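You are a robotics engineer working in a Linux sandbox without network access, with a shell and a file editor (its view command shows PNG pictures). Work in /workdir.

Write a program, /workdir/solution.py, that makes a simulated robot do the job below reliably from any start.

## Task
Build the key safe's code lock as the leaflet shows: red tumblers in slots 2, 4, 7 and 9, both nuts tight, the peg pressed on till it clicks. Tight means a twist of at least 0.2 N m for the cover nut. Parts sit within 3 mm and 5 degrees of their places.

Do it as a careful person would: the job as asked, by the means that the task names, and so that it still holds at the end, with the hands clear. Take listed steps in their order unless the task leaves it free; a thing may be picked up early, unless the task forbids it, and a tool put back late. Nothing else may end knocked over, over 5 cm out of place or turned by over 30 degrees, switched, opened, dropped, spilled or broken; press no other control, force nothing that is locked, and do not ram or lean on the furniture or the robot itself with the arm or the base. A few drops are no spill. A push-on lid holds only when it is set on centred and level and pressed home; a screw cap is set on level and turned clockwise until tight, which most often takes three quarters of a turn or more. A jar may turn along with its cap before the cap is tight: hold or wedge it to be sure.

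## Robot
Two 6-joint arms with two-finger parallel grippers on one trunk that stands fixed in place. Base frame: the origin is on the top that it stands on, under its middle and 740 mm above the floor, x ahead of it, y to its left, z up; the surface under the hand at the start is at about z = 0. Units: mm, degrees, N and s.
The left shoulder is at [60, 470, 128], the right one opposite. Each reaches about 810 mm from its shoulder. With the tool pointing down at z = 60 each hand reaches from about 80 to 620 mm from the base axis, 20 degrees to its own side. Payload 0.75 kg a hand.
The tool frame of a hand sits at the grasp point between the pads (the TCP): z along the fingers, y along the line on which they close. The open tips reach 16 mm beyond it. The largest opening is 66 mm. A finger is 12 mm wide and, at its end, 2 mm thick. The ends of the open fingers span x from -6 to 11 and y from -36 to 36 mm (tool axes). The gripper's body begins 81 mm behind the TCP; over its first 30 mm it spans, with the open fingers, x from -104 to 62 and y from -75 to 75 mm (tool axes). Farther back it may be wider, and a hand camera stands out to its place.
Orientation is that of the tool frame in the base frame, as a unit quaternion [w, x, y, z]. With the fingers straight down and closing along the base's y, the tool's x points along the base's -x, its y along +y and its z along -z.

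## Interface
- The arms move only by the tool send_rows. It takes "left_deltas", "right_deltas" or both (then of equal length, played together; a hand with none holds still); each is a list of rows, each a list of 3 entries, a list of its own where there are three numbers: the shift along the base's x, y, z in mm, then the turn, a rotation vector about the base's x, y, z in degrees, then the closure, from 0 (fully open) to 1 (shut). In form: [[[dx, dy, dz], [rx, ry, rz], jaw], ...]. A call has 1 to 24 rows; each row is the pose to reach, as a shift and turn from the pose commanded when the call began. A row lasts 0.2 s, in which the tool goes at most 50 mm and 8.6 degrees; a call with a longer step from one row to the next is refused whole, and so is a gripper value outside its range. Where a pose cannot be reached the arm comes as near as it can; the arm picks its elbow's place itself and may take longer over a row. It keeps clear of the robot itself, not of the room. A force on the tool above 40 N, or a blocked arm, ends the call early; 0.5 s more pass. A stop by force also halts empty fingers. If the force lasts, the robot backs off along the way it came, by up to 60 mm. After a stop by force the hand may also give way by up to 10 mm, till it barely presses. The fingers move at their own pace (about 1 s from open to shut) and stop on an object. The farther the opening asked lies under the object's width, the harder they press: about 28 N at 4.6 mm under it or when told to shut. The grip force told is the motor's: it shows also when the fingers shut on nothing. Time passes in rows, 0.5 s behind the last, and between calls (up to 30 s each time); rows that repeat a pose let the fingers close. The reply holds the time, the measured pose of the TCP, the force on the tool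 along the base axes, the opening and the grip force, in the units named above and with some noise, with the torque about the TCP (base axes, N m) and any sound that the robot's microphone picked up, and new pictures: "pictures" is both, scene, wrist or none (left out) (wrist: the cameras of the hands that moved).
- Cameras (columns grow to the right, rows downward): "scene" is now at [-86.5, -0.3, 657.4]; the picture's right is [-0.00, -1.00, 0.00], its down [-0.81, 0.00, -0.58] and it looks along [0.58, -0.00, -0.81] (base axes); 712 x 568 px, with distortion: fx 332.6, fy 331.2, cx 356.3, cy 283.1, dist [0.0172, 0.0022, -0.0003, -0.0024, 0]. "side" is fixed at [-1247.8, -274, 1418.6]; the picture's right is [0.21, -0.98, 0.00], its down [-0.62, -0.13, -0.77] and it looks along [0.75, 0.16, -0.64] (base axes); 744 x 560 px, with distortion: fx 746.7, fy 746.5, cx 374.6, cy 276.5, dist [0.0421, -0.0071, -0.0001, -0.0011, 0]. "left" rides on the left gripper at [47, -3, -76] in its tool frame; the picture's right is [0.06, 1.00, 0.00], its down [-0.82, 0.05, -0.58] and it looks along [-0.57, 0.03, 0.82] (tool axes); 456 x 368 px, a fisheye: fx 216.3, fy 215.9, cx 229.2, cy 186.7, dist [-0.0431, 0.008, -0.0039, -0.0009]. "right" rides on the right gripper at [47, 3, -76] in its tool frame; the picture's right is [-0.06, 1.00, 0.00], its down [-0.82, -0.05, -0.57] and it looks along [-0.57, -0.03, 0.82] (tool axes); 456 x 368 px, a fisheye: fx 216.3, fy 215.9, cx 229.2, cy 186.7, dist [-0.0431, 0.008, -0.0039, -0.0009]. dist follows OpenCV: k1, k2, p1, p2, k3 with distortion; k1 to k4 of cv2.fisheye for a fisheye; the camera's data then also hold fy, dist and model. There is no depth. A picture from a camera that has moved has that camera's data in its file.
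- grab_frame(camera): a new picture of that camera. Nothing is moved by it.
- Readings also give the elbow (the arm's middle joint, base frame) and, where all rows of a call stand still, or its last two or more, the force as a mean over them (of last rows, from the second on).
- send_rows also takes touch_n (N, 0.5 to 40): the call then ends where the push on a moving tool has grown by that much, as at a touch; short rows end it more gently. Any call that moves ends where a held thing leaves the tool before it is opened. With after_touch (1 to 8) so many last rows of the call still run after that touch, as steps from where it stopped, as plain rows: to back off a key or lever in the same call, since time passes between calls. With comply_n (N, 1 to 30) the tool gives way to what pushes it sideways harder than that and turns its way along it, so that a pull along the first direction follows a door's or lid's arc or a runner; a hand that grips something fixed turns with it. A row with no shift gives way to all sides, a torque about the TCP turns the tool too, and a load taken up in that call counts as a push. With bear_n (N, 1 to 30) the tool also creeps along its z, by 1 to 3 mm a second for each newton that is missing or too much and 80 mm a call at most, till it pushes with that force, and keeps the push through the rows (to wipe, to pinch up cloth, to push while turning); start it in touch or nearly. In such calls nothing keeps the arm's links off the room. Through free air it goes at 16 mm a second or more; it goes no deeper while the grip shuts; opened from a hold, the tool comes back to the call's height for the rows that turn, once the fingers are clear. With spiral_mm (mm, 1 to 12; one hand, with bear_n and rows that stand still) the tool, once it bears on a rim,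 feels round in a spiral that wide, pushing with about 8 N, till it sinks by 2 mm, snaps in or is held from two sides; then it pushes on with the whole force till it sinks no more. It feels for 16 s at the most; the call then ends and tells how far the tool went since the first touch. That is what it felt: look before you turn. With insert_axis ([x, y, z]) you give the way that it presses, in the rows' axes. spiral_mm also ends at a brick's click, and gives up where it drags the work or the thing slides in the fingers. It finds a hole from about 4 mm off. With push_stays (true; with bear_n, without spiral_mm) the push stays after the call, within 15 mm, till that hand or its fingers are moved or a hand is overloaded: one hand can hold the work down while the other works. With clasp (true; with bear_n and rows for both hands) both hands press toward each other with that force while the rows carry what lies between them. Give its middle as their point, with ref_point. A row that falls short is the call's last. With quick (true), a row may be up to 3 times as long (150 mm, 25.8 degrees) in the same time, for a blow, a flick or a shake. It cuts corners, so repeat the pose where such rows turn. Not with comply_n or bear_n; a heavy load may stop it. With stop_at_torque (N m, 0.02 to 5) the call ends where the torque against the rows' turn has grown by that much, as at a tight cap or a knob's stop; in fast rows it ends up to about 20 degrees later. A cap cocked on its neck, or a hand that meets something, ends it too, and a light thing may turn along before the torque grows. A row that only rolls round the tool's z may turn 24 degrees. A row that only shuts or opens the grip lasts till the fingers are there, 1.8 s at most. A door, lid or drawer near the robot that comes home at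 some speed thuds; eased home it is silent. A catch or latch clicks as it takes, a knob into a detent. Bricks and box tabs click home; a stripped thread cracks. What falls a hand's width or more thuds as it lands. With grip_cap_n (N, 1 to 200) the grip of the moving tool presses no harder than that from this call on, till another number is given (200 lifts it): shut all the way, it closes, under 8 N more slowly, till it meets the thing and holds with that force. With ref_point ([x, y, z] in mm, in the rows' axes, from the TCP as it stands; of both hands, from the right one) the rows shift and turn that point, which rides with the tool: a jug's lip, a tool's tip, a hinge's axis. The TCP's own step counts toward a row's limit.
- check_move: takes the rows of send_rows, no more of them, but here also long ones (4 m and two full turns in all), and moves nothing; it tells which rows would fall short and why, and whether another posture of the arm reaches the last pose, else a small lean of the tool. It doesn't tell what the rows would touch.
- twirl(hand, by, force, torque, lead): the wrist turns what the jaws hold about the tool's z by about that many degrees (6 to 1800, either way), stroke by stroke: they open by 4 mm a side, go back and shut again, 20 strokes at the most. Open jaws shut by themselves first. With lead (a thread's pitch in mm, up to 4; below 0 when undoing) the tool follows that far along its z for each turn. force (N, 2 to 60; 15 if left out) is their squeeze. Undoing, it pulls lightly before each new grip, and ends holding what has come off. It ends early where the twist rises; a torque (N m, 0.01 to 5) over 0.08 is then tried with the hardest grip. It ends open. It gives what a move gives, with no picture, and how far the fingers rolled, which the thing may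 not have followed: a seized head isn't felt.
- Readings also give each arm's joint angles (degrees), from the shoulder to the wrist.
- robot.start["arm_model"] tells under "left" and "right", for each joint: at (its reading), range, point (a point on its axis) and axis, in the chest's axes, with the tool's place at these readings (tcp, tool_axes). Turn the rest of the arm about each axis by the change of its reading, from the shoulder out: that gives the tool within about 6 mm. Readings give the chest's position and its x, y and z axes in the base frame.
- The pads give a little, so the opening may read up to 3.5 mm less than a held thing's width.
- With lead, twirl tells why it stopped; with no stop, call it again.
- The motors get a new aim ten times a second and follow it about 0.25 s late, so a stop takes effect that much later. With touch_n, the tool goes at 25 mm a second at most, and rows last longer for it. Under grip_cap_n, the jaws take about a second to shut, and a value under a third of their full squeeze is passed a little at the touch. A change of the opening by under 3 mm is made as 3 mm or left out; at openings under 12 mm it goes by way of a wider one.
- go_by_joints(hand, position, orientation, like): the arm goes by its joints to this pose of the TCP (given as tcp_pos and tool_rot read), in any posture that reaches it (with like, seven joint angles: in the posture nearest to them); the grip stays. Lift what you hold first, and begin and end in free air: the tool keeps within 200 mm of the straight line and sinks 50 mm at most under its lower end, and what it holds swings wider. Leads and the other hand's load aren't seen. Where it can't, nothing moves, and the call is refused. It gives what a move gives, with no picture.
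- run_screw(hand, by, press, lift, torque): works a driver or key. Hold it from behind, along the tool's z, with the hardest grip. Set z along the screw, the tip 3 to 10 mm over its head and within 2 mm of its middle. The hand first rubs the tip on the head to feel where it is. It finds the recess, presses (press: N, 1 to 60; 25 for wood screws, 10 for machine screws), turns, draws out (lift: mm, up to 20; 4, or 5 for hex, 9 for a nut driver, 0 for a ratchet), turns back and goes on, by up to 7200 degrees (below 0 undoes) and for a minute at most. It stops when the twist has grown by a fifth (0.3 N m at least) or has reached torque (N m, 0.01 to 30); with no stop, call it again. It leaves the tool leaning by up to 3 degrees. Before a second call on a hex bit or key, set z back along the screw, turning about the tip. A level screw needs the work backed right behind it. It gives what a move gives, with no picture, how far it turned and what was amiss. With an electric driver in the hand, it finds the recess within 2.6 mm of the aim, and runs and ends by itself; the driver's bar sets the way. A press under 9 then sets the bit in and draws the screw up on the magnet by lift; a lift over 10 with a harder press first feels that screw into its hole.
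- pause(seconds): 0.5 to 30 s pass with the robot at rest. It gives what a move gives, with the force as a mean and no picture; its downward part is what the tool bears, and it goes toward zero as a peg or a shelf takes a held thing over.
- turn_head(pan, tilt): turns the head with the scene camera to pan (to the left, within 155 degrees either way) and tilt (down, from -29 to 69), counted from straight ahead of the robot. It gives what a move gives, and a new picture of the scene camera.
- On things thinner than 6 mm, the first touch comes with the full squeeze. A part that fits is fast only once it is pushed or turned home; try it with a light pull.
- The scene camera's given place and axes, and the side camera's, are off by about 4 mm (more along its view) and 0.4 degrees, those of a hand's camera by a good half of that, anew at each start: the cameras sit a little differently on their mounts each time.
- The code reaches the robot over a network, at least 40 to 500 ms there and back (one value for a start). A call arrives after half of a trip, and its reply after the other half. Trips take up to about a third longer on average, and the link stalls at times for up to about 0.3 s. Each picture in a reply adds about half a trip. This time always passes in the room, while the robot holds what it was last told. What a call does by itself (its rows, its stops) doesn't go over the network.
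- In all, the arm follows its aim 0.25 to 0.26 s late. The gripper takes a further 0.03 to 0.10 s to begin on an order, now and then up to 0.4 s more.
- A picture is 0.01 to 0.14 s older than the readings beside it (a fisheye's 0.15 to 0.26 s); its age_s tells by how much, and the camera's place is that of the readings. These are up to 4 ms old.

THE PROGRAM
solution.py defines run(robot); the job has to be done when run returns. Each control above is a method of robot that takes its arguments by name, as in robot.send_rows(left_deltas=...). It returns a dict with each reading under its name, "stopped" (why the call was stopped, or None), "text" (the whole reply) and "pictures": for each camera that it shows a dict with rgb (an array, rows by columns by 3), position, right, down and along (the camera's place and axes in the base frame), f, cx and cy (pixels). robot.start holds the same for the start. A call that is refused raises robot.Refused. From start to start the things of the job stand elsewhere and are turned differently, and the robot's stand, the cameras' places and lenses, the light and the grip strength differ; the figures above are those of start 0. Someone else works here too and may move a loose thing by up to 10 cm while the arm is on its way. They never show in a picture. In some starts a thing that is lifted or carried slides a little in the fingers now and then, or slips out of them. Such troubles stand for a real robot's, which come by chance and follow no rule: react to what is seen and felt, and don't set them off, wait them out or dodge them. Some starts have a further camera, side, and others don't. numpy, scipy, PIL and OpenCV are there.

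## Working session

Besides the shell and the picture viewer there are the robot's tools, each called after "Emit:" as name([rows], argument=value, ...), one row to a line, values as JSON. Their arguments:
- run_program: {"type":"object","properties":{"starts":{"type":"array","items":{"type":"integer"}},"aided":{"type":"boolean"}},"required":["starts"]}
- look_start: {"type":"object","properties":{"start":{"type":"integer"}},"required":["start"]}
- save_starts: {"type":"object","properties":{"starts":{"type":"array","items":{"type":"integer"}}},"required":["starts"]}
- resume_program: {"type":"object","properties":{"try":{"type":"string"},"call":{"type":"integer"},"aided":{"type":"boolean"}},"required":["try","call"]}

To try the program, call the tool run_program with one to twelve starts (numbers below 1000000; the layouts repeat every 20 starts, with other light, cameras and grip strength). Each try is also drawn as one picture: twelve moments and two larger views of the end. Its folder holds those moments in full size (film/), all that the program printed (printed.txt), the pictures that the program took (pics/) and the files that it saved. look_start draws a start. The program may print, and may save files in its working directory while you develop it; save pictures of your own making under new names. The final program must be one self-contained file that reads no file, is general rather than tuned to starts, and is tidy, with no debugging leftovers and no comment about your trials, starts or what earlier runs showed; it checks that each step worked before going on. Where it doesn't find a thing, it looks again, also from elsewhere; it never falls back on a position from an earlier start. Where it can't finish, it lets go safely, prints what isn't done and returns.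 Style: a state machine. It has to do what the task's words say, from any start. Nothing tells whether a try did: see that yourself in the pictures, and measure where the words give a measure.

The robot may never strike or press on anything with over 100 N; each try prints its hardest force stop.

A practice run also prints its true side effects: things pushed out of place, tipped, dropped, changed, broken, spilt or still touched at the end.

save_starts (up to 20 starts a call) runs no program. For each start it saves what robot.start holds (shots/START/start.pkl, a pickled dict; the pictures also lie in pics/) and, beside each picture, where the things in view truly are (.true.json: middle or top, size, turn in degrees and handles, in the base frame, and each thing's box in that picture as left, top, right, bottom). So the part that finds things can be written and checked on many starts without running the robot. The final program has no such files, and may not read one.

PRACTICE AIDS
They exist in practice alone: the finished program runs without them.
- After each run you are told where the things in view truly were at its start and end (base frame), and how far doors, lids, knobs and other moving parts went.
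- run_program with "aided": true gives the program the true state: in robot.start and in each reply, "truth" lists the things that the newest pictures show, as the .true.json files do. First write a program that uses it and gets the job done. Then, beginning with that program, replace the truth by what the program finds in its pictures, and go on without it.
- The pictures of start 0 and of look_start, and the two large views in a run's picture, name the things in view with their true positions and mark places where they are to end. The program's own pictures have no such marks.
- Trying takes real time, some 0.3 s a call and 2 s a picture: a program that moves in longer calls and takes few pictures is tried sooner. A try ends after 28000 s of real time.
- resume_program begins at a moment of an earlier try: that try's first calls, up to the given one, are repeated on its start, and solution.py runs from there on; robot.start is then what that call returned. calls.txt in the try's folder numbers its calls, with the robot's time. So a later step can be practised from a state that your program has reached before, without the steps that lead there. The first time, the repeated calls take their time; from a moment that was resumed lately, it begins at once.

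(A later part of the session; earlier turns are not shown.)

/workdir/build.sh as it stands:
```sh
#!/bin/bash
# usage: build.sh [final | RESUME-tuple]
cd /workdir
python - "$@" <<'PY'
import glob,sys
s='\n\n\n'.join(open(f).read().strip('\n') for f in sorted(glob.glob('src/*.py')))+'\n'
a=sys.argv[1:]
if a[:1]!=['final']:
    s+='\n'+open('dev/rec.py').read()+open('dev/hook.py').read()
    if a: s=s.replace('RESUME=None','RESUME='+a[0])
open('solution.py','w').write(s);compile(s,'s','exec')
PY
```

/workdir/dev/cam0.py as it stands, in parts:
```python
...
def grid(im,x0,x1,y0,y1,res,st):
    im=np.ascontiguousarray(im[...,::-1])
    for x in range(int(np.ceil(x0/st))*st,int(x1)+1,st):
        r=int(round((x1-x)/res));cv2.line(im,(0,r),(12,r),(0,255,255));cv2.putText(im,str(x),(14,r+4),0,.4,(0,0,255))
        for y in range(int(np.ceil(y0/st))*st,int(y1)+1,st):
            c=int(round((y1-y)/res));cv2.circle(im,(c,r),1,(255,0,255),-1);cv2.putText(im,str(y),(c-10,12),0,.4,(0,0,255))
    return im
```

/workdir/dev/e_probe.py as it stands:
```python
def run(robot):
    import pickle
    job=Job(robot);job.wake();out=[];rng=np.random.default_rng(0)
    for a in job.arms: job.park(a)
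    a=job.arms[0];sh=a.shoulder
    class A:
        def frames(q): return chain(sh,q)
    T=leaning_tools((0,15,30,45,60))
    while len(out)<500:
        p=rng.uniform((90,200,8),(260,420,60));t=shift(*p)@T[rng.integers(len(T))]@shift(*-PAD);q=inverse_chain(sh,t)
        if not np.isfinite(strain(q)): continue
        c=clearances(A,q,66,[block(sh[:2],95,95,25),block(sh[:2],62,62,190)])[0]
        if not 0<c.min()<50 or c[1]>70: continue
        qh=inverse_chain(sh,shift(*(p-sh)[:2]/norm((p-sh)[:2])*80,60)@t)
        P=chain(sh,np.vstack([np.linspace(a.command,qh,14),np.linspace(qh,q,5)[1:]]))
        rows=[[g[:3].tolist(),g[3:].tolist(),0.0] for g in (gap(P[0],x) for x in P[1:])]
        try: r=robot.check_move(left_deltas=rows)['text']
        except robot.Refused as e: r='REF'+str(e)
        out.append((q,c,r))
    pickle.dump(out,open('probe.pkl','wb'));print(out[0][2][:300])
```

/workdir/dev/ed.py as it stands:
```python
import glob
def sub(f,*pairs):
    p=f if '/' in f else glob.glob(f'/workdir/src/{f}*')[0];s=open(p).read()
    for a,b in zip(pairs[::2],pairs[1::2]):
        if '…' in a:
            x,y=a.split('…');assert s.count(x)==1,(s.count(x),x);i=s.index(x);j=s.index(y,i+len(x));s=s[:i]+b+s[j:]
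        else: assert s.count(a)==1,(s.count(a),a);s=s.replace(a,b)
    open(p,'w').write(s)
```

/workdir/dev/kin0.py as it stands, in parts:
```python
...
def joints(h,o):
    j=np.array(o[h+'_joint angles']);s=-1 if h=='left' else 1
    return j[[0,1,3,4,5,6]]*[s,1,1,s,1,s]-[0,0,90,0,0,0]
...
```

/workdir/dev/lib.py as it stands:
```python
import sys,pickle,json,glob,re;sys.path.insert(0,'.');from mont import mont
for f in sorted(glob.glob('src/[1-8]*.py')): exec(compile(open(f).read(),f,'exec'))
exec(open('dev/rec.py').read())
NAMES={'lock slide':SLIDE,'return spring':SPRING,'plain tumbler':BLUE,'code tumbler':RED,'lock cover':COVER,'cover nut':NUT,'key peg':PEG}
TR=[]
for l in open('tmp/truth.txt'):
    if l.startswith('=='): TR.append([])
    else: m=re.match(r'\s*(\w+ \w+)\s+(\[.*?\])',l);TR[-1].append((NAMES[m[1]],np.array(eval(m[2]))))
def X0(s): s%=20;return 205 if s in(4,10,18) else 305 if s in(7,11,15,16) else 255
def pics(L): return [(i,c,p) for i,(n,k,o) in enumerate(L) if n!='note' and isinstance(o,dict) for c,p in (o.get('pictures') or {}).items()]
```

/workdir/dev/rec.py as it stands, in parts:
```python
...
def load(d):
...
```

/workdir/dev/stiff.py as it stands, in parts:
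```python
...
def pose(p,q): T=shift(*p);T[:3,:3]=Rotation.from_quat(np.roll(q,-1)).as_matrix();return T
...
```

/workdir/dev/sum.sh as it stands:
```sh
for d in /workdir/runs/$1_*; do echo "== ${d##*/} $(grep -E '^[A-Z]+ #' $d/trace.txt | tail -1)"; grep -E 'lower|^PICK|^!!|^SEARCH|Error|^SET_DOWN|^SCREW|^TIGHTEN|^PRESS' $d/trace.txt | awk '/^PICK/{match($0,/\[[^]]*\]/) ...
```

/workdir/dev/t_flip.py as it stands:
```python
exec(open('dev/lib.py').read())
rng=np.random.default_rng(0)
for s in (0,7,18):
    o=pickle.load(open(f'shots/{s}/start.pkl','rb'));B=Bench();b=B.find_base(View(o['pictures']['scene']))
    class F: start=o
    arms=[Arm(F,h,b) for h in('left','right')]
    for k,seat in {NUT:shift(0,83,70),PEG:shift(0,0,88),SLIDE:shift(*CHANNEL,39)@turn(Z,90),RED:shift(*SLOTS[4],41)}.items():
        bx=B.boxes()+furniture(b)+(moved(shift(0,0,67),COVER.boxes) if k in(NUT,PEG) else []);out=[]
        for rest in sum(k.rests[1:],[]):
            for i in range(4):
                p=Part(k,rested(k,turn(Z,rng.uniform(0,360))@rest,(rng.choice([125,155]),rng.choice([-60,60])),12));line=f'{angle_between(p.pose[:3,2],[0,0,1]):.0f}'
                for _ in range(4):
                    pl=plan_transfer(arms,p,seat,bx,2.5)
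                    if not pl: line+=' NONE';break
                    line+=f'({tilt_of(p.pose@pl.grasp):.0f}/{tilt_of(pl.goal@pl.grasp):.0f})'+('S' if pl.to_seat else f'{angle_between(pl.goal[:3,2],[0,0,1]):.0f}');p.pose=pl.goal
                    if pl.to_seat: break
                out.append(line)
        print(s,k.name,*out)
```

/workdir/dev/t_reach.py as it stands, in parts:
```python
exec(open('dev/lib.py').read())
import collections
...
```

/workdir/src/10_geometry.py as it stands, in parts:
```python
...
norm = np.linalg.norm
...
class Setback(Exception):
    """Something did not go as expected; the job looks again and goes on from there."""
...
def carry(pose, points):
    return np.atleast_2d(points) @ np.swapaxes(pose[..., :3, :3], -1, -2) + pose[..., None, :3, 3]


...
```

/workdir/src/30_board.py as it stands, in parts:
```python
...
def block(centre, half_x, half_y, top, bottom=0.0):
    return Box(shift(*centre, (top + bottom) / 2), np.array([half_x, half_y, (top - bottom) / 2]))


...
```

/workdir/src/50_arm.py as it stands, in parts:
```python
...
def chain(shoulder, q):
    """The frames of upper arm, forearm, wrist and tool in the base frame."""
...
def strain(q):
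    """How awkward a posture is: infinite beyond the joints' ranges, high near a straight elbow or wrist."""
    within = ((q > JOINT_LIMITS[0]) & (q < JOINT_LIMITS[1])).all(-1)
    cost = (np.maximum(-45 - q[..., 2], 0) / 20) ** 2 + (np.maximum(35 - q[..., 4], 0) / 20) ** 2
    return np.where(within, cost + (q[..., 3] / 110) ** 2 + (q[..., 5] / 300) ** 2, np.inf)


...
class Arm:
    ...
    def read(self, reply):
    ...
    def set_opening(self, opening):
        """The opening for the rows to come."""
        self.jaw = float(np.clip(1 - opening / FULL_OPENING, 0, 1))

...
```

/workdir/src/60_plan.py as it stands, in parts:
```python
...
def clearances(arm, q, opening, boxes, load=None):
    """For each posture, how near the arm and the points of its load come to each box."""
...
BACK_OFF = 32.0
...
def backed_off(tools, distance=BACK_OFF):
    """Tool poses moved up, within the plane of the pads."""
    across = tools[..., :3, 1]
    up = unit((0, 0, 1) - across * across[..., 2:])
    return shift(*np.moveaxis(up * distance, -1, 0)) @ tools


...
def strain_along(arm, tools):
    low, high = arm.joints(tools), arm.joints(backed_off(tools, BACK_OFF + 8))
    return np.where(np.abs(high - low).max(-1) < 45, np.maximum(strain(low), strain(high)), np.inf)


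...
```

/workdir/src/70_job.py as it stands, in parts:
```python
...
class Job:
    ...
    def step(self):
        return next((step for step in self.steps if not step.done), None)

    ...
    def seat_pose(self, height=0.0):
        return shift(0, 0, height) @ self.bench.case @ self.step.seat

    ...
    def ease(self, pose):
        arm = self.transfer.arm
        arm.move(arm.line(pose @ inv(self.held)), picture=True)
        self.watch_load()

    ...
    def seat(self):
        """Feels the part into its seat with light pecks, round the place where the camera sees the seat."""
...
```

Emit:
run_program(starts=[49], aided=true)

```text
start 49: the program crashed; ended at 8 s after 4 calls; force stops 0; side effects: none; picture: runs/036_start49/film.png
truly, at the start (base frame, mm): lock slide middle [395.0, -164.0, 24.0], turned -35.0 degrees; return spring middle [390.0, 191.0, 25.0], turned -68.0 degrees; plain tumbler middle [290.0, 338.0, 26.0], turned -39.0 degrees; code tumbler middle [431.0, 222.0, 26.0], turned 83.0 degrees; plain tumbler middle [249.0, 144.0, 26.0], turned -28.0 degrees; code tumbler middle [120.0, 275.0, 14.0], turned -102.0 degrees; plain tumbler middle [263.0, 257.0, 26.0], turned 76.0 degrees; plain tumbler middle [115.0, 97.0, 4.0], turned -175.0 degrees; code tumbler middle [389.0, 349.0, 26.0], turned 59.0 degrees; plain tumbler middle [248.0, 198.0, 26.0], turned -174.0 degrees; code tumbler middle [207.0, 372.0, 4.0], turned -20.0 degrees; plain tumbler middle [337.0, 251.0, 26.0], turned -46.0 degrees; lock cover middle [225.0, -235.0, 33.0], turned -90.0 degrees; cover nut middle [343.0, 116.0, 19.0], turned 167.0 degrees; cover nut middle [330.0, -348.0, 19.0], turned -90.0 degrees; key peg middle [388.0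, -278.0, 21.0], turned 148.0 degrees
truly, at the end (base frame, mm): lock slide middle [395.0, -164.0, 24.0], turned -35.0 degrees; return spring middle [390.0, 191.0, 25.0], turned -68.0 degrees; plain tumbler middle [290.0, 338.0, 26.0], turned -39.0 degrees; code tumbler middle [431.0, 222.0, 26.0], turned 83.0 degrees; plain tumbler middle [249.0, 144.0, 26.0], turned -28.0 degrees; code tumbler middle [120.0, 275.0, 14.0], turned -102.0 degrees; plain tumbler middle [263.0, 257.0, 26.0], turned 76.0 degrees; plain tumbler middle [115.0, 97.0, 4.0], turned -175.0 degrees; code tumbler middle [389.0, 349.0, 26.0], turned 59.0 degrees; plain tumbler middle [248.0, 198.0, 26.0], turned -174.0 degrees; code tumbler middle [207.0, 372.0, 4.0], turned -20.0 degrees; plain tumbler middle [337.0, 251.0, 26.0], turned -46.0 degrees; lock cover middle [225.0, -235.0, 33.0], turned -90.0 degrees; cover nut middle [343.0, 116.0, 19.0], turned 167.0 degrees; cover nut middle [330.0, -348.0, 19.0], turned -90.0 degrees; key peg middle [388.0, -278.0, 21.0], turned 148.0 degrees
Traceback (most recent call last):
  File "solution.py", line 1832, in run
    rows=[[g[:3].tolist(),g[3:].tolist(),0.0] for g in (gap(P[0],x) for x in P[1:])]
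                                                       ^^^^^^^^^^^^^^^^^^^^^^^^^^^^
  File "solution.py", line 1832, in <genexpr>
    rows=[[g[:3].tolist(),g[3:].tolist(),0.0] for g in (gap(P[0],x) for x in P[1:])]
                                                        ~~~^^^^^^^^
  File "solution.py", line 65, in gap
    return np.r_[end[:3, 3] - start[:3, 3], untwist(end @ inv(start))[3:]]
                                            ~~~~~~~^^^^^^^^^^^^^^^^^^
  File "solution.py", line 52, in untwist
    return np.r_[pose[:3, 3], Rotation.from_matrix(pose[:3, :3]).as_rotvec(degrees=True)]
                              ~~~~~~~~~~~~~~~~~~~~^^^^^^^^^^^^^^
  File "scipy/spatial/transform/_rotation.pyx", line 1128, in scipy.spatial.transform._rotation.Rotation.from_matrix
ValueError: Expected `matrix` to have shape (3, 3) or (N, 3, 3), got (3, 3, 4)
```

```bash
cd /workdir; sed -i 's/np.linspace(qh,q,5)\[1:\]\]))$/np.linspace(qh,q,5)[1:]]))[3]/' dev/e_probe.py; echo "    raise SystemError('probe only')" >> dev/e_probe.py; ./build.sh final; cat dev/e_probe.py >> solution.py; tail -8 solution.py
```

```text
        qh=inverse_chain(sh,shift(*(p-sh)[:2]/norm((p-sh)[:2])*80,60)@t)
        P=chain(sh,np.vstack([np.linspace(a.command,qh,14),np.linspace(qh,q,5)[1:]]))[3]
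        rows=[[g[:3].tolist(),g[3:].tolist(),0.0] for g in (gap(P[0],x) for x in P[1:])]
        try: r=robot.check_move(left_deltas=rows)['text']
        except robot.Refused as e: r='REF'+str(e)
        out.append((q,c,r))
    pickle.dump(out,open('probe.pkl','wb'));print(out[0][2][:300])
    raise SystemError('probe only')
```

Emit:
run_program(starts=[49], aided=true)

```text
start 49: the program crashed; ended at 89 s after 504 calls; force stops 0; side effects: none; picture: runs/037_start49/film.png
truly, at the start (base frame, mm): lock slide middle [395.0, -164.0, 24.0], turned -35.0 degrees; return spring middle [390.0, 191.0, 25.0], turned -68.0 degrees; plain tumbler middle [290.0, 338.0, 26.0], turned -39.0 degrees; code tumbler middle [431.0, 222.0, 26.0], turned 83.0 degrees; plain tumbler middle [249.0, 144.0, 26.0], turned -28.0 degrees; code tumbler middle [120.0, 275.0, 14.0], turned -102.0 degrees; plain tumbler middle [263.0, 257.0, 26.0], turned 76.0 degrees; plain tumbler middle [115.0, 97.0, 4.0], turned -175.0 degrees; code tumbler middle [389.0, 349.0, 26.0], turned 59.0 degrees; plain tumbler middle [248.0, 198.0, 26.0], turned -174.0 degrees; code tumbler middle [207.0, 372.0, 4.0], turned -20.0 degrees; plain tumbler middle [337.0, 251.0, 26.0], turned -46.0 degrees; lock cover middle [225.0, -235.0, 33.0], turned -90.0 degrees; cover nut middle [343.0, 116.0, 19.0], turned 167.0 degrees; cover nut middle [330.0, -348.0, 19.0], turned -90.0 degrees; key peg middle [388.0, -278.0, 21.0], turned 148.0 degrees
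truly, at the end (base frame, mm): lock slide middle [395.0, -164.0, 24.0], turned -35.0 degrees; return spring middle [390.0, 191.0, 25.0], turned -68.0 degrees; plain tumbler middle [290.0, 338.0, 26.0], turned -39.0 degrees; code tumbler middle [431.0, 222.0, 26.0], turned 83.0 degrees; plain tumbler middle [249.0, 144.0, 26.0], turned -28.0 degrees; code tumbler middle [120.0, 275.0, 14.0], turned -102.0 degrees; plain tumbler middle [263.0, 257.0, 26.0], turned 76.0 degrees; plain tumbler middle [115.0, 97.0, 4.0], turned -175.0 degrees; code tumbler middle [389.0, 349.0, 26.0], turned 59.0 degrees; plain tumbler middle [248.0, 198.0, 26.0], turned -174.0 degrees; code tumbler middle [207.0, 372.0, 4.0], turned -20.0 degrees; plain tumbler middle [337.0, 251.0, 26.0], turned -46.0 degrees; lock cover middle [225.0, -235.0, 33.0], turned -90.0 degrees; cover nut middle [343.0, 116.0, 19.0], turned 167.0 degrees; cover nut middle [330.0, -348.0, 19.0], turned -90.0 degrees; key peg middle [388.0, -278.0, 21.0], turned 148.0 degrees
every row is in reach
Traceback (most recent call last):
  File "solution.py", line 1837, in run
    raise SystemError('probe only')
SystemError: probe only
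```

```bash
cd /workdir; cat > dev/t_probe.py <<'E'
exec(open('dev/lib.py').read())
import collections
D=pickle.load(open('runs/037_start49/probe.pkl','rb'))
print(collections.Counter(re.sub(r'[\d.]+','N',r)[:110] for q,c,r in D).most_common(6))
Q=np.array([d[0] for d in D]);C=np.array([d[1] for d in D]);bad=np.array(['body' in d[2] or 'itself' in d[2] for d in D])
sh=np.array([60,470,128.])
class A:
    def frames(q): return chain(sh,q)
for lo in range(0,70,7):
    m=(C[:,1]>=lo)&(C[:,1]<lo+7);m0=(C[:,0]>=lo)&(C[:,0]<lo+7)&(C[:,1]>40);print(lo,m.sum(),bad[m].sum(),'| plate',m0.sum(),bad[m0].sum())
res=[]
for h in (50,62,80,100,120):
  for top in (25,60,100,130,190,250):
    for dx in (-30,0,20):
      c=clearances(A,Q,66,[block(sh[:2]+(dx,0),h,h,top,-100)])[:,0];o=np.argsort(c);e=np.cumsum(~bad[o])+bad.sum()-np.cumsum(bad[o]);res.append((e.min(),h,top,dx,c[o][e.argmin()].round(),c[bad].max().round()))
print(bad.sum(),*[np.array(r) for r in sorted(res)[:6]],sep='\n')
E
python dev/t_probe.py
```

```text
[('every row is in reach', 353), ("left hand would fall short: row N (row N: the arm would meet the robot's body; short by N mm and N degrees; no", 66), ('left hand would fall short: row N, N, N, N, N, N (row N: joint N at its end (N is at the shoulder); short by N', 20), ('left hand would fall short: row N, N, N, N, N (row N: joint N at its end (N is at the shoulder); short by N mm', 20), ('left hand would fall short: row N, N, N, N, N, N, N, N (row N: joint N at its end (N is at the shoulder); shor', 13), ('left hand would fall short: row N, N, N, N, N, N, N, N, N (row N: joint N at its end (N is at the shoulder); s', 11)]
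0 37 19 | plate 3 0
7 53 18 | plate 11 0
14 57 17 | plate 9 0
21 60 8 | plate 14 0
28 77 10 | plate 24 0
35 81 1 | plate 31 1
42 58 2 | plate 36 0
49 26 0 | plate 13 1
56 27 0 | plate 8 0
63 24 0 | plate 3 0
75
[43 50 60 20 34 50]
[47 62 60 0 26 47]
[48 50 60 0 39 58]
[50 62 60 20 21 38]
[52 100 100 20 -24 0]
[54 80 60 0 9 31]
```

```bash
cd /workdir; cat >> dev/t_probe.py <<'E'
ok=np.array(['every row' in d[2] for d in D]);m=ok|bad;Q=Q[m];bad=bad[m];T=chain(sh,Q)[3];res=[]
print(*[d[2][:260] for d in D if 'body' in d[2]][:4],sep='\n')
def dist(x,y,z,top,dx):
    p=carry(T,[(x,y,z),(x,-y,z)]);return np.hypot(norm(p[...,:2]-sh[:2]-(dx,0),axis=-1),(p[...,2]-top).clip(0)).min(1)
for x,y,z,top,dx in grid((-80,-40,-20,0,20,40),(0,30,60),(20,0,-30,-60,-90,-120,-160,-200),(-40,0,30,60,128,190),(-20,0,20)):
    c=dist(x,y,z,top,dx);o=np.argsort(c);e=np.cumsum(~bad[o])+bad.sum()-np.cumsum(bad[o]);res.append((e.min(),x,y,z,top,dx,c[o][e.argmin()].round(),c[bad].max().round(),c[~bad].min().round()))
print(len(bad),bad.sum(),*[np.array(r) for r in sorted(res)[:8]],sep='\n')
E
python dev/t_probe.py | tail -14
```

```text
left hand would fall short: row 17 (row 17: the arm would meet the robot's body; short by 10.0 mm and 0.0 degrees; no clear posture reaches the last pose from here; it does with the tool turned by [0.0, 15.0, -26.0] degrees about the base axes)
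left hand would fall short: row 17 (row 17: the arm would meet the robot's body; short by 6.0 mm and 0.0 degrees; no clear posture reaches the last pose from here; it does with the tool turned by [-11.0, 5.0, -9.0] degrees about the base axes)
left hand would fall short: row 17 (row 17: the arm would meet the robot's body; short by 7.0 mm and 0.0 degrees; no clear posture reaches the last pose from here; it does with the tool turned by [-8.0, 25.0, 14.0] degrees about the base axes)
left hand would fall short: row 16, 17 (row 16: the arm would meet the robot's body; short by 7.0 mm and 0.0 degrees; no clear posture reaches the last pose from here)
428
75
[43 0 30 0 128 20 117 250 111]
[43 0 30 0 190 20 117 250 111]
[44 0 30 0 60 20 118 250 111]
[48 0 30 -30 128 20 128 231 115]
[48 0 30 -30 190 20 128 231 115]
[48 0 30 0 30 20 121 251 113]
[49 -20 0 -90 30 0 188 238 175]
[49 0 30 -30 60 20 128 231 119]
```

```bash
cd /workdir; cat >> dev/t_probe.py <<'E'
print([(lo,int(((Q[:,2]>=lo)&(Q[:,2]<lo+8)).sum()),int(bad[(Q[:,2]>=lo)&(Q[:,2]<lo+8)].sum())) for lo in range(24,82,8)])
E
python dev/t_probe.py | tail -1
python - <<'E'
import sys;sys.path.insert(0,'dev')
from ed import sub
sub('50','''    """How awkward a posture is: infinite beyond the joints' ranges, high near a straight elbow or wrist."""''',
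'''    """How awkward a posture is: infinite beyond the joints' ranges, high toward the ends of elbow and wrist."""''',
'''(np.maximum(-45 - q[..., 2], 0) / 20) ** 2''','''(np.maximum(np.abs(q[..., 2]) - 45, 0) / 20) ** 2''',
'''        self.read(robot.start)
''','''        self.tried = []
        self.read(robot.start)
''')
sub('60','''def strain_along(arm, tools):…def picks''','''def effort_at(arm, tools):
    """The strain at the tool poses and above them. What the arm has tried in vain costs more, or is ruled out."""
    low, high = arm.joints(tools), arm.joints(backed_off(tools, BACK_OFF + 8))
    repeats = sum((norm(tools[:, :3, 3] - pose[:3, 3], axis=1) < 25)
                  & (np.sum(tools[:, :3, :3] * pose[:3, :3], (1, 2)) > 2.7) for pose in arm.tried)
    usable = (np.abs(high - low).max(-1) < 45) & (repeats < 2)
    return np.where(usable, np.maximum(strain(low), strain(high)) + 3 * repeats, np.inf)


''','costs = strain_along(arm, tools)','costs = effort_at(arm, tools)','strain_along(options[0].arm, tools)','effort_at(options[0].arm, tools)')
sub('70','''        raise Setback(f"no room to take''','''        self.forget_tries()
        raise Setback(f"no room to take''',
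'''    def missing_kinds(self):''','''    def forget_tries(self):
        for arm in self.arms:
            arm.tried = []

    def missing_kinds(self):''',
'''        self.tried, self.unsearched = [], []
        step.done''','''        self.chosen, self.unsearched = [], []
        self.forget_tries()
        step.done''','self.blanks, self.tried, self.unsearched','self.blanks, self.chosen, self.unsearched','for point in self.tried)','for point in self.chosen)','self.tried.append(self.part.centre)','self.chosen.append(self.part.centre)',
'''        arm.set_opening(transfer.opening)
''','''        arm.tried.append(part.pose @ transfer.grasp)
        arm.set_opening(transfer.opening)
''','''        self.ease(self.seat_pose(step.entry + 9) @ facing)
''','''        arm.tried.append(self.transfer.goal @ self.transfer.grasp)
        self.ease(self.seat_pose(step.entry + 9) @ facing)
''','max(score + 0.15, 0.5)','max(score + 0.15, 0.72)',
'step.entry - 4.5, step.firmness)','step.entry - 4.5, min(step.firmness + 0.4 * peck, 4.5))',
'firmness is how far the arm may lag behind its aim while it feels for the seat.','firmness is how far the arm may lag behind its aim when it first feels for the seat.')
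E
grep -n strain_along src/* dev/*.py; ./build.sh; awk 'length>120{print FILENAME": "FNR}' src/*; python dev/t_flip.py | head -4
```

```text
[(24, 2, 0), (32, 24, 1), (40, 54, 11), (48, 112, 18), (56, 136, 18), (64, 83, 19), (72, 17, 8), (80, 0, 0)]
0 nut 90(40/50)S 90(50/40)S 90(40/50)S 90(30/60)S 180(40/50)90(30/60)S 180(40/50)90(30/60)S 180(40/50)90(30/60)S 180(40/50)90(30/60)S
0 peg 94(24/70)S 94(24/70)S 94(44/50)S 94(34/60)S 180(40/46)94(24/70)S 180(40/46)94(24/70)S 180(40/46)94(24/70)S 180(40/46)94(24/70)S
0 slide 90(60/30)S 90(50/40)0(0/0)S 90(60/30)S 90(60/30)S 90(30/60)90(60/30)S 90(30/60)90(60/30)S 90(30/60)90(60/30)S 90(40/50)90(60/30)S
0 red tumbler 90(40/50)0(0/0)S 90(0/0)90(30/60)0(0/0)S 90(30/60)0(0/0)S 90(30/60)180(0/0)S 90(20/70)S 90(50/40)S 90(40/50)S 90(40/50)S
```

Emit:
run_program(starts=[49,54,55,56,57,58,59])

```text
start 49: the program ran to its end; ended at 1741 s after 857 calls; force stops 0; side effects: none; picture: runs/038_start49/film.png
truly, at the start (base frame, mm): lock slide middle [395.0, -164.0, 24.0], turned -35.0 degrees; return spring middle [390.0, 191.0, 25.0], turned -68.0 degrees; plain tumbler middle [290.0, 338.0, 26.0], turned -39.0 degrees; code tumbler middle [431.0, 222.0, 26.0], turned 83.0 degrees; plain tumbler middle [249.0, 144.0, 26.0], turned -28.0 degrees; code tumbler middle [120.0, 275.0, 14.0], turned -102.0 degrees; plain tumbler middle [263.0, 257.0, 26.0], turned 76.0 degrees; plain tumbler middle [115.0, 97.0, 4.0], turned -175.0 degrees; code tumbler middle [389.0, 349.0, 26.0], turned 59.0 degrees; plain tumbler middle [248.0, 198.0, 26.0], turned -174.0 degrees; code tumbler middle [207.0, 372.0, 4.0], turned -20.0 degrees; plain tumbler middle [337.0, 251.0, 26.0], turned -46.0 degrees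; lock cover middle [225.0, -235.0, 33.0], turned -90.0 degrees; cover nut middle [343.0, 116.0, 19.0], turned 167.0 degrees; cover nut middle [330.0, -348.0, 19.0], turned -90.0 degrees; key peg middle [388.0, -278.0, 21.0], turned 148.0 degrees
truly, at the end (base frame, mm): lock cover middle [255.0, 0.0, 66.0], turned -90.0 degrees; cover nut middle [255.0, 83.0, 64.0], turned 157.0 degrees; cover nut middle [254.0, -83.0, 64.0], turned -64.0 degrees; key peg middle [255.0, 0.0, 85.0], turned 139.0 degrees; letter box door of flat 7 middle [212.0, -596.0, 267.0], turned to 0.0 degrees (shut 0.0, open 88.0); letter flap of flat 7 middle [212.0, -596.0, 300.0], turned to -0.0 degrees (shut 0.0, open 80.0)
truly, parts that move: letter box door of flat 7 turns from 0 (shut) to 88 (open) degrees: 0 at the start, 0 to 0 on the way, 0 at the end; letter flap of flat 7 turns from 0 (shut) to 80 (open) degrees: -0 at the start, -0 to -0 on the way, -0 at the end; letter box door of flat 5 turns from 0 (shut) to 88 (open) degrees: 0 at the start, 0 to 0 on the way, 0 at the end; letter box lock of flat 7 turns from 0 (shut) to 90 (open) degrees: 0 at the start, 0 to 0 on the way, 0 at the end; letter flap of flat 5 turns from 0 (shut) to 80 (open) degrees: -0 at the start, -0 to -0 on the way, -0 at the end
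done 16 calls 857 attempts [2, 3, 2, 2, 2, 9, 2, 2, 2, 2, 2, 3, 2, 2, 2, 47]

start 54: the program ran to its end; ended at 1054 s after 544 calls; force stops 0; side effects: none; picture: runs/038_start54/film.png
truly, at the start (base frame, mm): lock slide middle [434.0, -48.0, 24.0], turned -121.0 degrees; return spring middle [379.0, 98.0, 25.0], turned 5.0 degrees; plain tumbler middle [354.0, 320.0, 26.0], turned -153.0 degrees; code tumbler middle [429.0, 244.0, 26.0], turned 12.0 degrees; plain tumbler middle [122.0, 254.0, 4.0], turned -178.0 degrees; code tumbler middle [155.0, 79.0, 26.0], turned 31.0 degrees; plain tumbler middle [387.0, 242.0, 26.0], turned 122.0 degrees; plain tumbler middle [237.0, 272.0, 26.0], turned -129.0 degrees; code tumbler middle [258.0, 312.0, 26.0], turned 17.0 degrees; plain tumbler middle [155.0, 146.0, 26.0], turned 136.0 degrees; code tumbler middle [119.0, 188.0, 4.0], turned 74.0 degrees; plain tumbler middle [407.0, 283.0, 26.0], turned -50.0 degrees; lock cover middle [225.0, -235.0, 33.0], turned -90.0 degrees; cover nut middle [380.0, -166.0, 19.0], turned 40.0 degrees; cover nut middle [337.0, -360.0, 9.0], turned -132.0 degrees; key peg middle [304.0, -195.0, 21.0], turned -168.0 degrees
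truly, at the end (base frame, mm): lock slide middle [255.0, 10.0, 36.0], turned -90.0 degrees; return spring middle [255.0, -56.0, 37.0], turned -19.0 degrees; plain tumbler middle [227.0, 0.0, 38.0], turned -90.0 degrees; code tumbler middle [227.0, -25.0, 38.0], turned 90.0 degrees; plain tumbler middle [227.0, -50.0, 38.0], turned 90.0 degrees; code tumbler middle [283.0, 24.0, 38.0], turned 90.0 degrees; plain tumbler middle [283.0, 0.0, 38.0], turned 90.0 degrees; plain tumbler middle [283.0, -50.0, 38.0], turned -90.0 degrees; code tumbler middle [283.0, -26.0, 38.0], turned 90.0 degrees; plain tumbler middle [283.0, 50.0, 38.0], turned -90.0 degrees; code tumbler middle [227.0, 25.0, 38.0], turned -91.0 degrees; plain tumbler middle [227.0, 50.0, 38.0], turned -90.0 degrees; lock cover middle [255.0, -1.0, 66.0], turned -90.0 degrees; cover nut middle [255.0, -83.0, 64.0], turned 35.0 degrees; cover nut middle [255.0, 83.0, 64.0], turned 22.0 degrees; key peg middle [255.0, -1.0, 85.0], turned 138.0 degrees
done 16 calls 544 attempts [2, 2, 2, 2, 2, 2, 2, 2, 2, 2, 2, 3, 2, 5, 2, 2]

start 55: the program ran to its end; ended at 1235 s after 579 calls; force stops 0; side effects: none; picture: runs/038_start55/film.png
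truly, at the start (base frame, mm): lock slide middle [430.0, 50.0, 24.0], turned 149.0 degrees; return spring middle [481.0, 115.0, 25.0], turned -63.0 degrees; plain tumbler middle [396.0, 334.0, 26.0], turned -23.0 degrees; code tumbler middle [390.0, 303.0, 16.0], turned -177.0 degrees; plain tumbler middle [208.0, -40.0, 26.0], turned -29.0 degrees; code tumbler middle [234.0, 317.0, 26.0], turned 41.0 degrees; plain tumbler middle [375.0, 161.0, 26.0], turned -94.0 degrees; plain tumbler middle [222.0, 217.0, 26.0], turned 165.0 degrees; code tumbler middle [393.0, 244.0, 26.0], turned -141.0 degrees; plain tumbler middle [291.0, 167.0, 26.0], turned -121.0 degrees; code tumbler middle [214.0, 65.0, 26.0], turned -106.0 degrees; plain tumbler middle [304.0, 289.0, 26.0], turned -29.0 degrees; lock cover middle [275.0, -235.0, 33.0], turned -90.0 degrees; cover nut middle [423.0, -152.0, 19.0], turned -147.0 degrees; cover nut middle [482.0, -299.0, 19.0], turned -76.0 degrees; key peg middle [418.0, -378.0, 9.0], turned 140.0 degrees
truly, at the end (base frame, mm): lock cover middle [305.0, 0.0, 66.0], turned -90.0 degrees; cover nut middle [305.0, 83.0, 64.0], turned -123.0 degrees; cover nut middle [305.0, -83.0, 64.0], turned -60.0 degrees; key peg middle [305.0, -1.0, 86.0], turned 46.0 degrees; letter box door of flat 7 middle [262.0, -596.0, 267.0], turned to 0.0 degrees (shut 0.0, open 88.0); letter flap of flat 7 middle [262.0, -596.0, 300.0], turned to -0.0 degrees (shut 0.0, open 80.0); letter box lock of flat 7 middle [162.0, -610.0, 250.0], turned to 0.0 degrees (shut 0.0, open 90.0); letter box door of flat 8 middle [-8.0, -596.0, 267.0], turned to 0.0 degrees (shut 0.0, open 88.0); letter flap of flat 8 middle [-8.0, -596.0, 300.0], turned to -0.0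 degrees (shut 0.0, open 80.0)
truly, parts that move: letter box door of flat 7 turns from 0 (shut) to 88 (open) degrees: 0 at the start, 0 to 0 on the way, 0 at the end; letter flap of flat 7 turns from 0 (shut) to 80 (open) degrees: -0 at the start, -0 to -0 on the way, -0 at the end; letter box lock of flat 7 turns from 0 (shut) to 90 (open) degrees: 0 at the start, 0 to 0 on the way, 0 at the end; letter box door of flat 8 turns from 0 (shut) to 88 (open) degrees: 0 at the start, 0 to 0 on the way, 0 at the end; letter flap of flat 8 turns from 0 (shut) to 80 (open) degrees: -0 at the start, -0 to -0 on the way, -0 at the end; letter box door of flat 5 turns from 0 (shut) to 88 (open) degrees: 0 at the start, 0 to 0 on the way, 0 at the end
done 16 calls 579 attempts [2, 2, 2, 2, 2, 2, 2, 2, 2, 2, 2, 2, 2, 2, 2, 3]

start 56: the program ran to its end; ended at 1027 s after 536 calls; force stops 0; side effects: none; picture: runs/038_start56/film.png
truly, at the start (base frame, mm): lock slide middle [474.0, -32.0, 24.0], turned 171.0 degrees; return spring middle [489.0, 203.0, 25.0], turned 67.0 degrees; plain tumbler middle [312.0, 182.0, 26.0], turned 39.0 degrees; code tumbler middle [388.0, 266.0, 26.0], turned 162.0 degrees; plain tumbler middle [174.0, 307.0, 14.0], turned -77.0 degrees; code tumbler middle [171.0, 123.0, 14.0], turned 124.0 degrees; plain tumbler middle [321.0, 263.0, 26.0], turned 101.0 degrees; plain tumbler middle [176.0, 348.0, 14.0], turned -10.0 degrees; code tumbler middle [438.0, 267.0, 26.0], turned 13.0 degrees; plain tumbler middle [164.0, 41.0, 4.0], turned 169.0 degrees; code tumbler middle [285.0, 261.0, 26.0], turned 2.0 degrees; plain tumbler middle [466.0, 255.0, 26.0], turned 1.0 degrees; lock cover middle [275.0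, -235.0, 33.0], turned -90.0 degrees; cover nut middle [428.0, -136.0, 19.0], turned -84.0 degrees; cover nut middle [476.0, -227.0, 19.0], turned -19.0 degrees; key peg middle [418.0, -267.0, 21.0], turned 90.0 degrees
truly, at the end (base frame, mm): lock cover middle [306.0, 0.0, 66.0], turned -90.0 degrees; cover nut middle [305.0, 83.0, 64.0], turned -65.0 degrees; cover nut middle [307.0, -83.0, 64.0], turned -76.0 degrees; key peg middle [306.0, -1.0, 85.0], turned -41.0 degrees; letter box door of flat 7 middle [262.0, -596.0, 267.0], turned to 0.0 degrees (shut 0.0, open 88.0); letter flap of flat 7 middle [262.0, -596.0, 300.0], turned to -0.0 degrees (shut 0.0, open 80.0); letter box door of flat 5 middle [262.0, -596.0, 392.0], turned to 0.0 degrees (shut 0.0, open 88.0); letter box lock of flat 7 middle [162.0, -610.0, 250.0], turned to 0.0 degrees (shut 0.0, open 90.0); letter flap of flat 5 middle [262.0, -596.0, 425.0], turned to -0.0 degrees (shut 0.0, open 80.0); letter box door of flat 8 middle [-8.0, -596.0, 267.0], turned to 0.0 degrees (shut 0.0, open 88.0); letter flap of flat 8 middle [-8.0, -596.0, 300.0], turned to -0.0 degrees (shut 0.0, open 80.0); letter box door of flat 6 middle [-8.0, -596.0, 392.0], turned to 0.0 degrees (shut 0.0, open 88.0)
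truly, parts that move: letter box door of flat 7 turns from 0 (shut) to 88 (open) degrees: 0 at the start, 0 to 0 on the way, 0 at the end; letter flap of flat 7 turns from 0 (shut) to 80 (open) degrees: -0 at the start, -0 to -0 on the way, -0 at the end; letter box door of flat 5 turns from 0 (shut) to 88 (open) degrees: 0 at the start, 0 to 0 on the way, 0 at the end; letter box lock of flat 7 turns from 0 (shut) to 90 (open) degrees: 0 at the start, 0 to 0 on the way, 0 at the end; letter flap of flat 5 turns from 0 (shut) to 80 (open) degrees: -0 at the start, -0 to -0 on the way, -0 at the end; letter box door of flat 8 turns from 0 (shut) to 88 (open) degrees: 0 at the start, 0 to 0 on the way, 0 at the end; letter flap of flat 8 turns from 0 (shut) to 80 (open) degrees: -0 at the start, -0 to -0 on the way, -0 at the end; letter box door of flat 6 turns from 0 (shut) to 88 (open) degrees: 0 at the start, 0 to 0 on the way, 0 at the end
done 16 calls 536 attempts [2, 2, 2, 2, 2, 2, 2, 2, 2, 2, 2, 2, 2, 2, 4, 2]

start 57: the program ran to its end; ended at 1753 s after 818 calls; force stops 0; side effects: none; picture: runs/038_start57/film.png
truly, at the start (base frame, mm): lock slide middle [377.0, 159.0, 24.0], turned 142.0 degrees; return spring middle [473.0, 10.0, 7.0], turned -90.0 degrees; plain tumbler middle [328.0, 27.0, 26.0], turned 49.0 degrees; code tumbler middle [380.0, 371.0, 4.0], turned -98.0 degrees; plain tumbler middle [116.0, 59.0, 14.0], turned -46.0 degrees; code tumbler middle [132.0, 140.0, 14.0], turned -104.0 degrees; plain tumbler middle [268.0, 348.0, 26.0], turned 23.0 degrees; plain tumbler middle [117.0, -40.0, 4.0], turned -171.0 degrees; code tumbler middle [290.0, 371.0, 4.0], turned 168.0 degrees; plain tumbler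 middle [112.0, 166.0, 14.0], turned -63.0 degrees; code tumbler middle [111.0, 211.0, 4.0], turned -160.0 degrees; plain tumbler middle [402.0, 271.0, 26.0], turned 124.0 degrees; lock cover middle [225.0, -235.0, 33.0], turned -90.0 degrees; cover nut middle [370.0, -151.0, 19.0], turned -100.0 degrees; cover nut middle [434.0, -318.0, 19.0], turned -91.0 degrees; key peg middle [404.0, -233.0, 21.0], turned 58.0 degrees
truly, at the end (base frame, mm): return spring middle [255.0, -55.0, 37.0], turned 135.0 degrees; code tumbler middle [227.0, 24.0, 38.0], turned 89.0 degrees; plain tumbler middle [283.0, 50.0, 38.0], turned -90.0 degrees; code tumbler middle [283.0, 24.0, 38.0], turned -90.0 degrees; plain tumbler middle [227.0, -50.0, 38.0], turned 91.0 degrees; plain tumbler middle [227.0, 0.0, 38.0], turned -91.0 degrees; code tumbler middle [227.0, -25.0, 38.0], turned 90.0 degrees; plain tumbler middle [283.0, 0.0, 38.0], turned 90.0 degrees; code tumbler middle [283.0, -25.0, 38.0], turned -90.0 degrees; plain tumbler middle [227.0, 50.0, 38.0], turned 91.0 degrees; lock cover middle [255.0, 0.0, 66.0], turned -90.0 degrees; cover nut middle [255.0, -83.0, 64.0], turned -103.0 degrees; cover nut middle [255.0, 83.0, 64.0], turned -55.0 degrees; key peg middle [255.0, 0.0, 85.0], turned -30.0 degrees; letter box door of flat 7 middle [212.0, -596.0, 267.0], turned to 0.0 degrees (shut 0.0, open 88.0)
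truly, parts that move: letter box door of flat 7 turns from 0 (shut) to 88 (open) degrees: 0 at the start, 0 to 0 on the way, 0 at the end
done 16 calls 818 attempts [20, 6, 2, 3, 3, 3, 2, 2, 3, 2, 5, 2, 2, 5, 2, 2]

start 58: the program ran to its end; ended at 2014 s after 819 calls; force stops 0; side effects: none; picture: runs/038_start58/film.png
truly, at the start (base frame, mm): lock slide middle [353.0, 184.0, 24.0], turned -43.0 degrees; return spring middle [424.0, 59.0, 7.0], turned 88.0 degrees; plain tumbler middle [202.0, 287.0, 26.0], turned 156.0 degrees; code tumbler middle [361.0, 260.0, 26.0], turned 178.0 degrees; plain tumbler middle [70.0, -24.0, 14.0], turned 148.0 degrees; code tumbler middle [198.0, 215.0, 16.0], turned -5.0 degrees; plain tumbler middle [290.0, 259.0, 26.0], turned 51.0 degrees; plain tumbler middle [93.0, 164.0, 26.0], turned -75.0 degrees; code tumbler middle [335.0, 320.0, 26.0], turned 160.0 degrees; plain tumbler middle [120.0, 247.0, 26.0], turned 79.0 degrees; code tumbler middle [177.0, 349.0, 26.0], turned -157.0 degrees; plain tumbler middle [226.0, 146.0, 26.0], turned -49.0 degrees; lock cover middle [175.0, -235.0, 33.0], turned -90.0 degrees; cover nut middle [432.0, -51.0, 14.0], turned -100.0 degrees; cover nut middle [382.0, -294.0, 19.0], turned -122.0 degrees; key peg middle [374.0, -253.0, 21.0], turned -141.0 degrees
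truly, at the end (base frame, mm): lock slide middle [205.0, 11.0, 36.0], turned -90.0 degrees; plain tumbler middle [177.0, -50.0, 38.0], turned -90.0 degrees; code tumbler middle [233.0, 25.0, 38.0], turned -89.0 degrees; code tumbler middle [177.0, -25.0, 38.0], turned -90.0 degrees; plain tumbler middle [177.0, 0.0, 38.0], turned 90.0 degrees; plain tumbler middle [233.0, -51.0, 38.0], turned 90.0 degrees; code tumbler middle [233.0, -26.0, 38.0], turned -90.0 degrees; plain tumbler middle [177.0, 49.0, 38.0], turned 90.0 degrees; code tumbler middle [177.0, 25.0, 38.0], turned -90.0 degrees; plain tumbler middle [233.0, 50.0, 38.0], turned 90.0 degrees; lock cover middle [204.0, -1.0, 66.0], turned -90.0 degrees; cover nut middle [205.0, -83.0, 64.0], turned 127.0 degrees; cover nut middle [205.0, 83.0, 64.0], turned -115.0 degrees; key peg middle [204.0, -1.0, 85.0], turned 5.0 degrees; lock case middle [205.0, 0.0, 42.0], turned -90.0 degrees; teal work board middle [250.0, 0.0, 11.0], turned -90.0 degrees
truly, parts that move: letter box door of flat 7 turns from 0 (shut) to 88 (open) degrees: 0 at the start, 0 to 0 on the way, 0 at the end; letter flap of flat 7 turns from 0 (shut) to 80 (open) degrees: -0 at the start, -0 to -0 on the way, -0 at the end
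done 16 calls 819 attempts [2, 37, 2, 2, 2, 6, 2, 2, 2, 2, 2, 2, 2, 2, 4, 2]

start 59: the program ran to its end; ended at 965 s after 546 calls; force stops 0; side effects: none; picture: runs/038_start59/film.png
truly, at the start (base frame, mm): lock slide middle [373.0, 84.0, 24.0], turned -109.0 degrees; return spring middle [437.0, -93.0, 25.0], turned 47.0 degrees; plain tumbler middle [314.0, 340.0, 26.0], turned 154.0 degrees; code tumbler middle [252.0, 142.0, 26.0], turned -99.0 degrees; plain tumbler middle [243.0, 307.0, 26.0], turned 155.0 degrees; code tumbler middle [121.0, 281.0, 14.0], turned 92.0 degrees; plain tumbler middle [354.0, 290.0, 26.0], turned -126.0 degrees; plain tumbler middle [172.0, -28.0, 26.0], turned 27.0 degrees; code tumbler middle [258.0, 219.0, 26.0], turned 102.0 degrees; plain tumbler middle [111.0, 73.0, 7.0], turned 89.0 degrees; code tumbler middle [243.0, 335.0, 26.0], turned 4.0 degrees; plain tumbler middle [255.0, 261.0, 26.0], turned -68.0 degrees; lock cover middle [225.0, -235.0, 33.0], turned -90.0 degrees; cover nut middle [404.0, -142.0, 19.0], turned -61.0 degrees; cover nut middle [326.0, -344.0, 19.0], turned 63.0 degrees; key peg middle [392.0, -227.0, 21.0], turned -133.0 degrees
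truly, at the end (base frame, mm): lock slide middle [255.0, 11.0, 36.0], turned -90.0 degrees; return spring middle [255.0, -55.0, 37.0], turned 62.0 degrees; plain tumbler middle [227.0, -50.0, 38.0], turned -90.0 degrees; code tumbler middle [283.0, 25.0, 38.0], turned -91.0 degrees; plain tumbler middle [227.0, 50.0, 38.0], turned -90.0 degrees; code tumbler middle [227.0, 25.0, 38.0], turned 91.0 degrees; plain tumbler middle [227.0, 0.0, 38.0], turned -90.0 degrees; plain tumbler middle [283.0, 49.0, 38.0], turned 90.0 degrees; code tumbler middle [283.0, -25.0, 38.0], turned 90.0 degrees; plain tumbler middle [283.0, 0.0, 38.0], turned 90.0 degrees; code tumbler middle [227.0, -24.0, 38.0], turned 90.0 degrees; lock cover middle [255.0, -1.0, 66.0], turned -90.0 degrees; cover nut middle [255.0, 83.0, 64.0], turned -34.0 degrees; cover nut middle [255.0, -83.0, 64.0], turned 95.0 degrees; key peg middle [255.0, -1.0, 84.0], turned 161.0 degrees; letter box door of flat 7 middle [212.0, -596.0, 267.0], turned to 0.0 degrees (shut 0.0, open 88.0)
truly, parts that move: letter box door of flat 7 turns from 0 (shut) to 88 (open) degrees: 0 at the start, 0 to 0 on the way, 0 at the end
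done 16 calls 546 attempts [2, 2, 2, 2, 2, 2, 2, 3, 2, 2, 2, 2, 2, 2, 2, 2]
```

```bash
cd /workdir; sed -i 's/cut -c1-900/cut -c1-1400/' dev/sum.sh; bash dev/sum.sh 038
```

```text
== 038_start49 FINISH #856 t1737 [] 
 slider#12:++ springl#36:++ t2l#55:++ t4l#74:-++ t7l#97:++ t9l#117: {pick: the fingers do not get round the red tumbler} t9l#146: {pick: the fingers do not get round the red tumbler} t9l#175:v- t9r#189:++ t1l#208:-++ t3l#230:++ t5l#250:++ t6l#270:-++ t8l#291:++ t0l#310:v- t0l#325:-++ coverr#351:++ left nutl#375:++ SCREW#389 TIGHTEN#441 right nutr#507:-++ SCREW#525 TIGHTEN#577 pegr#647:++ {the peg does not sit right} SEARCH#670 SEARCH#751 pegl#829:-+ PRESS#847 {the lock is built}

== 038_start54 FINISH #543 t1050 [] 
 slider#12:++ springl#35:-++ t2l#58:++ t4l#78:++ t7l#100:-++ t9l#124:++ t1l#145:++ t3l#165:++ t5l#185:-++ t6l#208:-++ t8l#230:-++ t0l#252:v- t0r#265:++ coverr#284:++ left nutr#308: {pick: stopped in row 4 (right hand): the held thing left the tool; the} left nutr#319:++ SCREW#340 TIGHTEN#391 right nutr#410:++ SCREW#424 TIGHTEN#477 pegr#512:++ PRESS#533 {the lock is built}

== 038_start55 FINISH #578 t1232 [] 
 slidel#12:-++ springl#32:-++ t2l#55:-++ t4l#78:-++ t7l#101:++ t9l#122:-++ t1l#150:++ t3r#170:++ t5l#190:---++ t6l#219:-++ t8l#242:++ t0l#262:++ coverr#282:++ left nutr#306:++ SCREW#325 TIGHTEN#377 right nutr#393:-++ SCREW#410 TIGHTEN#461 SEARCH#497 pegr#543:--++ PRESS#570 {the lock is built}

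== 038_start56 FINISH #535 t1024 [] 
 slider#12:++ springl#34:-+ t2l#54:++ t4l#76:---++ t7l#106:++ t9l#125:++ t1l#146:++ t3l#168:-++ t5l#197:-++ t6l#223:++ t8l#242:++ t0l#261:---++ coverr#289:++ left nutr#314:++ SCREW#330 TIGHTEN#382 right nutr#398:--++ SCREW#425 {screw: stopped in row 11 (right hand): the held thing left the tool; t} SCREW#481 TIGHTEN#489 pegr#508:++ PRESS#526 {the lock is built}

== 038_start57 FINISH #817 t1749 [] 
 slidel#12: {seat: stopped in row 10 (left hand): the held thing left the tool; the} slidel#24: {pick: the grip missed the slide} SEARCH#38 slider#65:v- slider#94:v+ slider#125:v- slidel#138:++ {the slide does not sit right} slider#159:-++ springl#202:v- springl#215:+ t2l#237:--++ t4l#261:v+ t4r#275:-++ t7l#304:--++ t9l#330:v- t9r#343:++ t1r#367:-++ t3l#393:-++ t5l#419:v+ t5l#434:-++ t6l#457:-++ t8l#479:v+ t8l#497:v- t8l#509:v- t8r#523:++ t0l#543:++ coverr#566:++ left nutr#588: {pick: stopped in row 4 (right hand): the held thing left the tool; the} left nutr#599:++ SCREW#615 TIGHTEN#667 right nutr#699:++ SCREW#716 TIGHTEN#769 pegr#789:-++ PRESS#809 {the lock is built}

== 038_start58 PRESS #810 t1999 [peg] 
 slidel#12:++ SEARCH#82 {search: no free way for the arm} SEARCH#145 SEARCH#161 SEARCH#169 springl#200:v- springl#213:v+ springr#228:+ t2l#246:++ t4l#266:++ t7l#289:++ t9l#309: {pick: stopped in row 4 (left hand): the held thing left the tool; the } t9l#320:v- t9l#336:++ t1l#360:++ t3l#379:++ t5l#401:-++ t6l#424:++ t8l#444:-++ t0l#467:++ coverr#487:--++ left nutr#514:-++ SCREW#532 TIGHTEN#584 right nutr#648:v- right nutl#662:v+ right nutr#676:++ SCREW#697 TIGHTEN#749 pegr#792:+ PRESS#810

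== 038_start59 FINISH #545 t961 [] 
 slidel#12:++ springr#32:+ t2l#52:-++ t4l#74:++ t7l#97:---++ t9l#126:-++ t1l#149:-++ t3l#172:v- t3l#184:++ t5l#205:++ t6l#225:++ t8l#244:++ t0l#263:++ coverr#284:++ left nutr#308:++ SCREW#324 TIGHTEN#376 right nutr#408:-++ SCREW#426 TIGHTEN#479 pegr#515:++ PRESS#535 {the lock is built}
```

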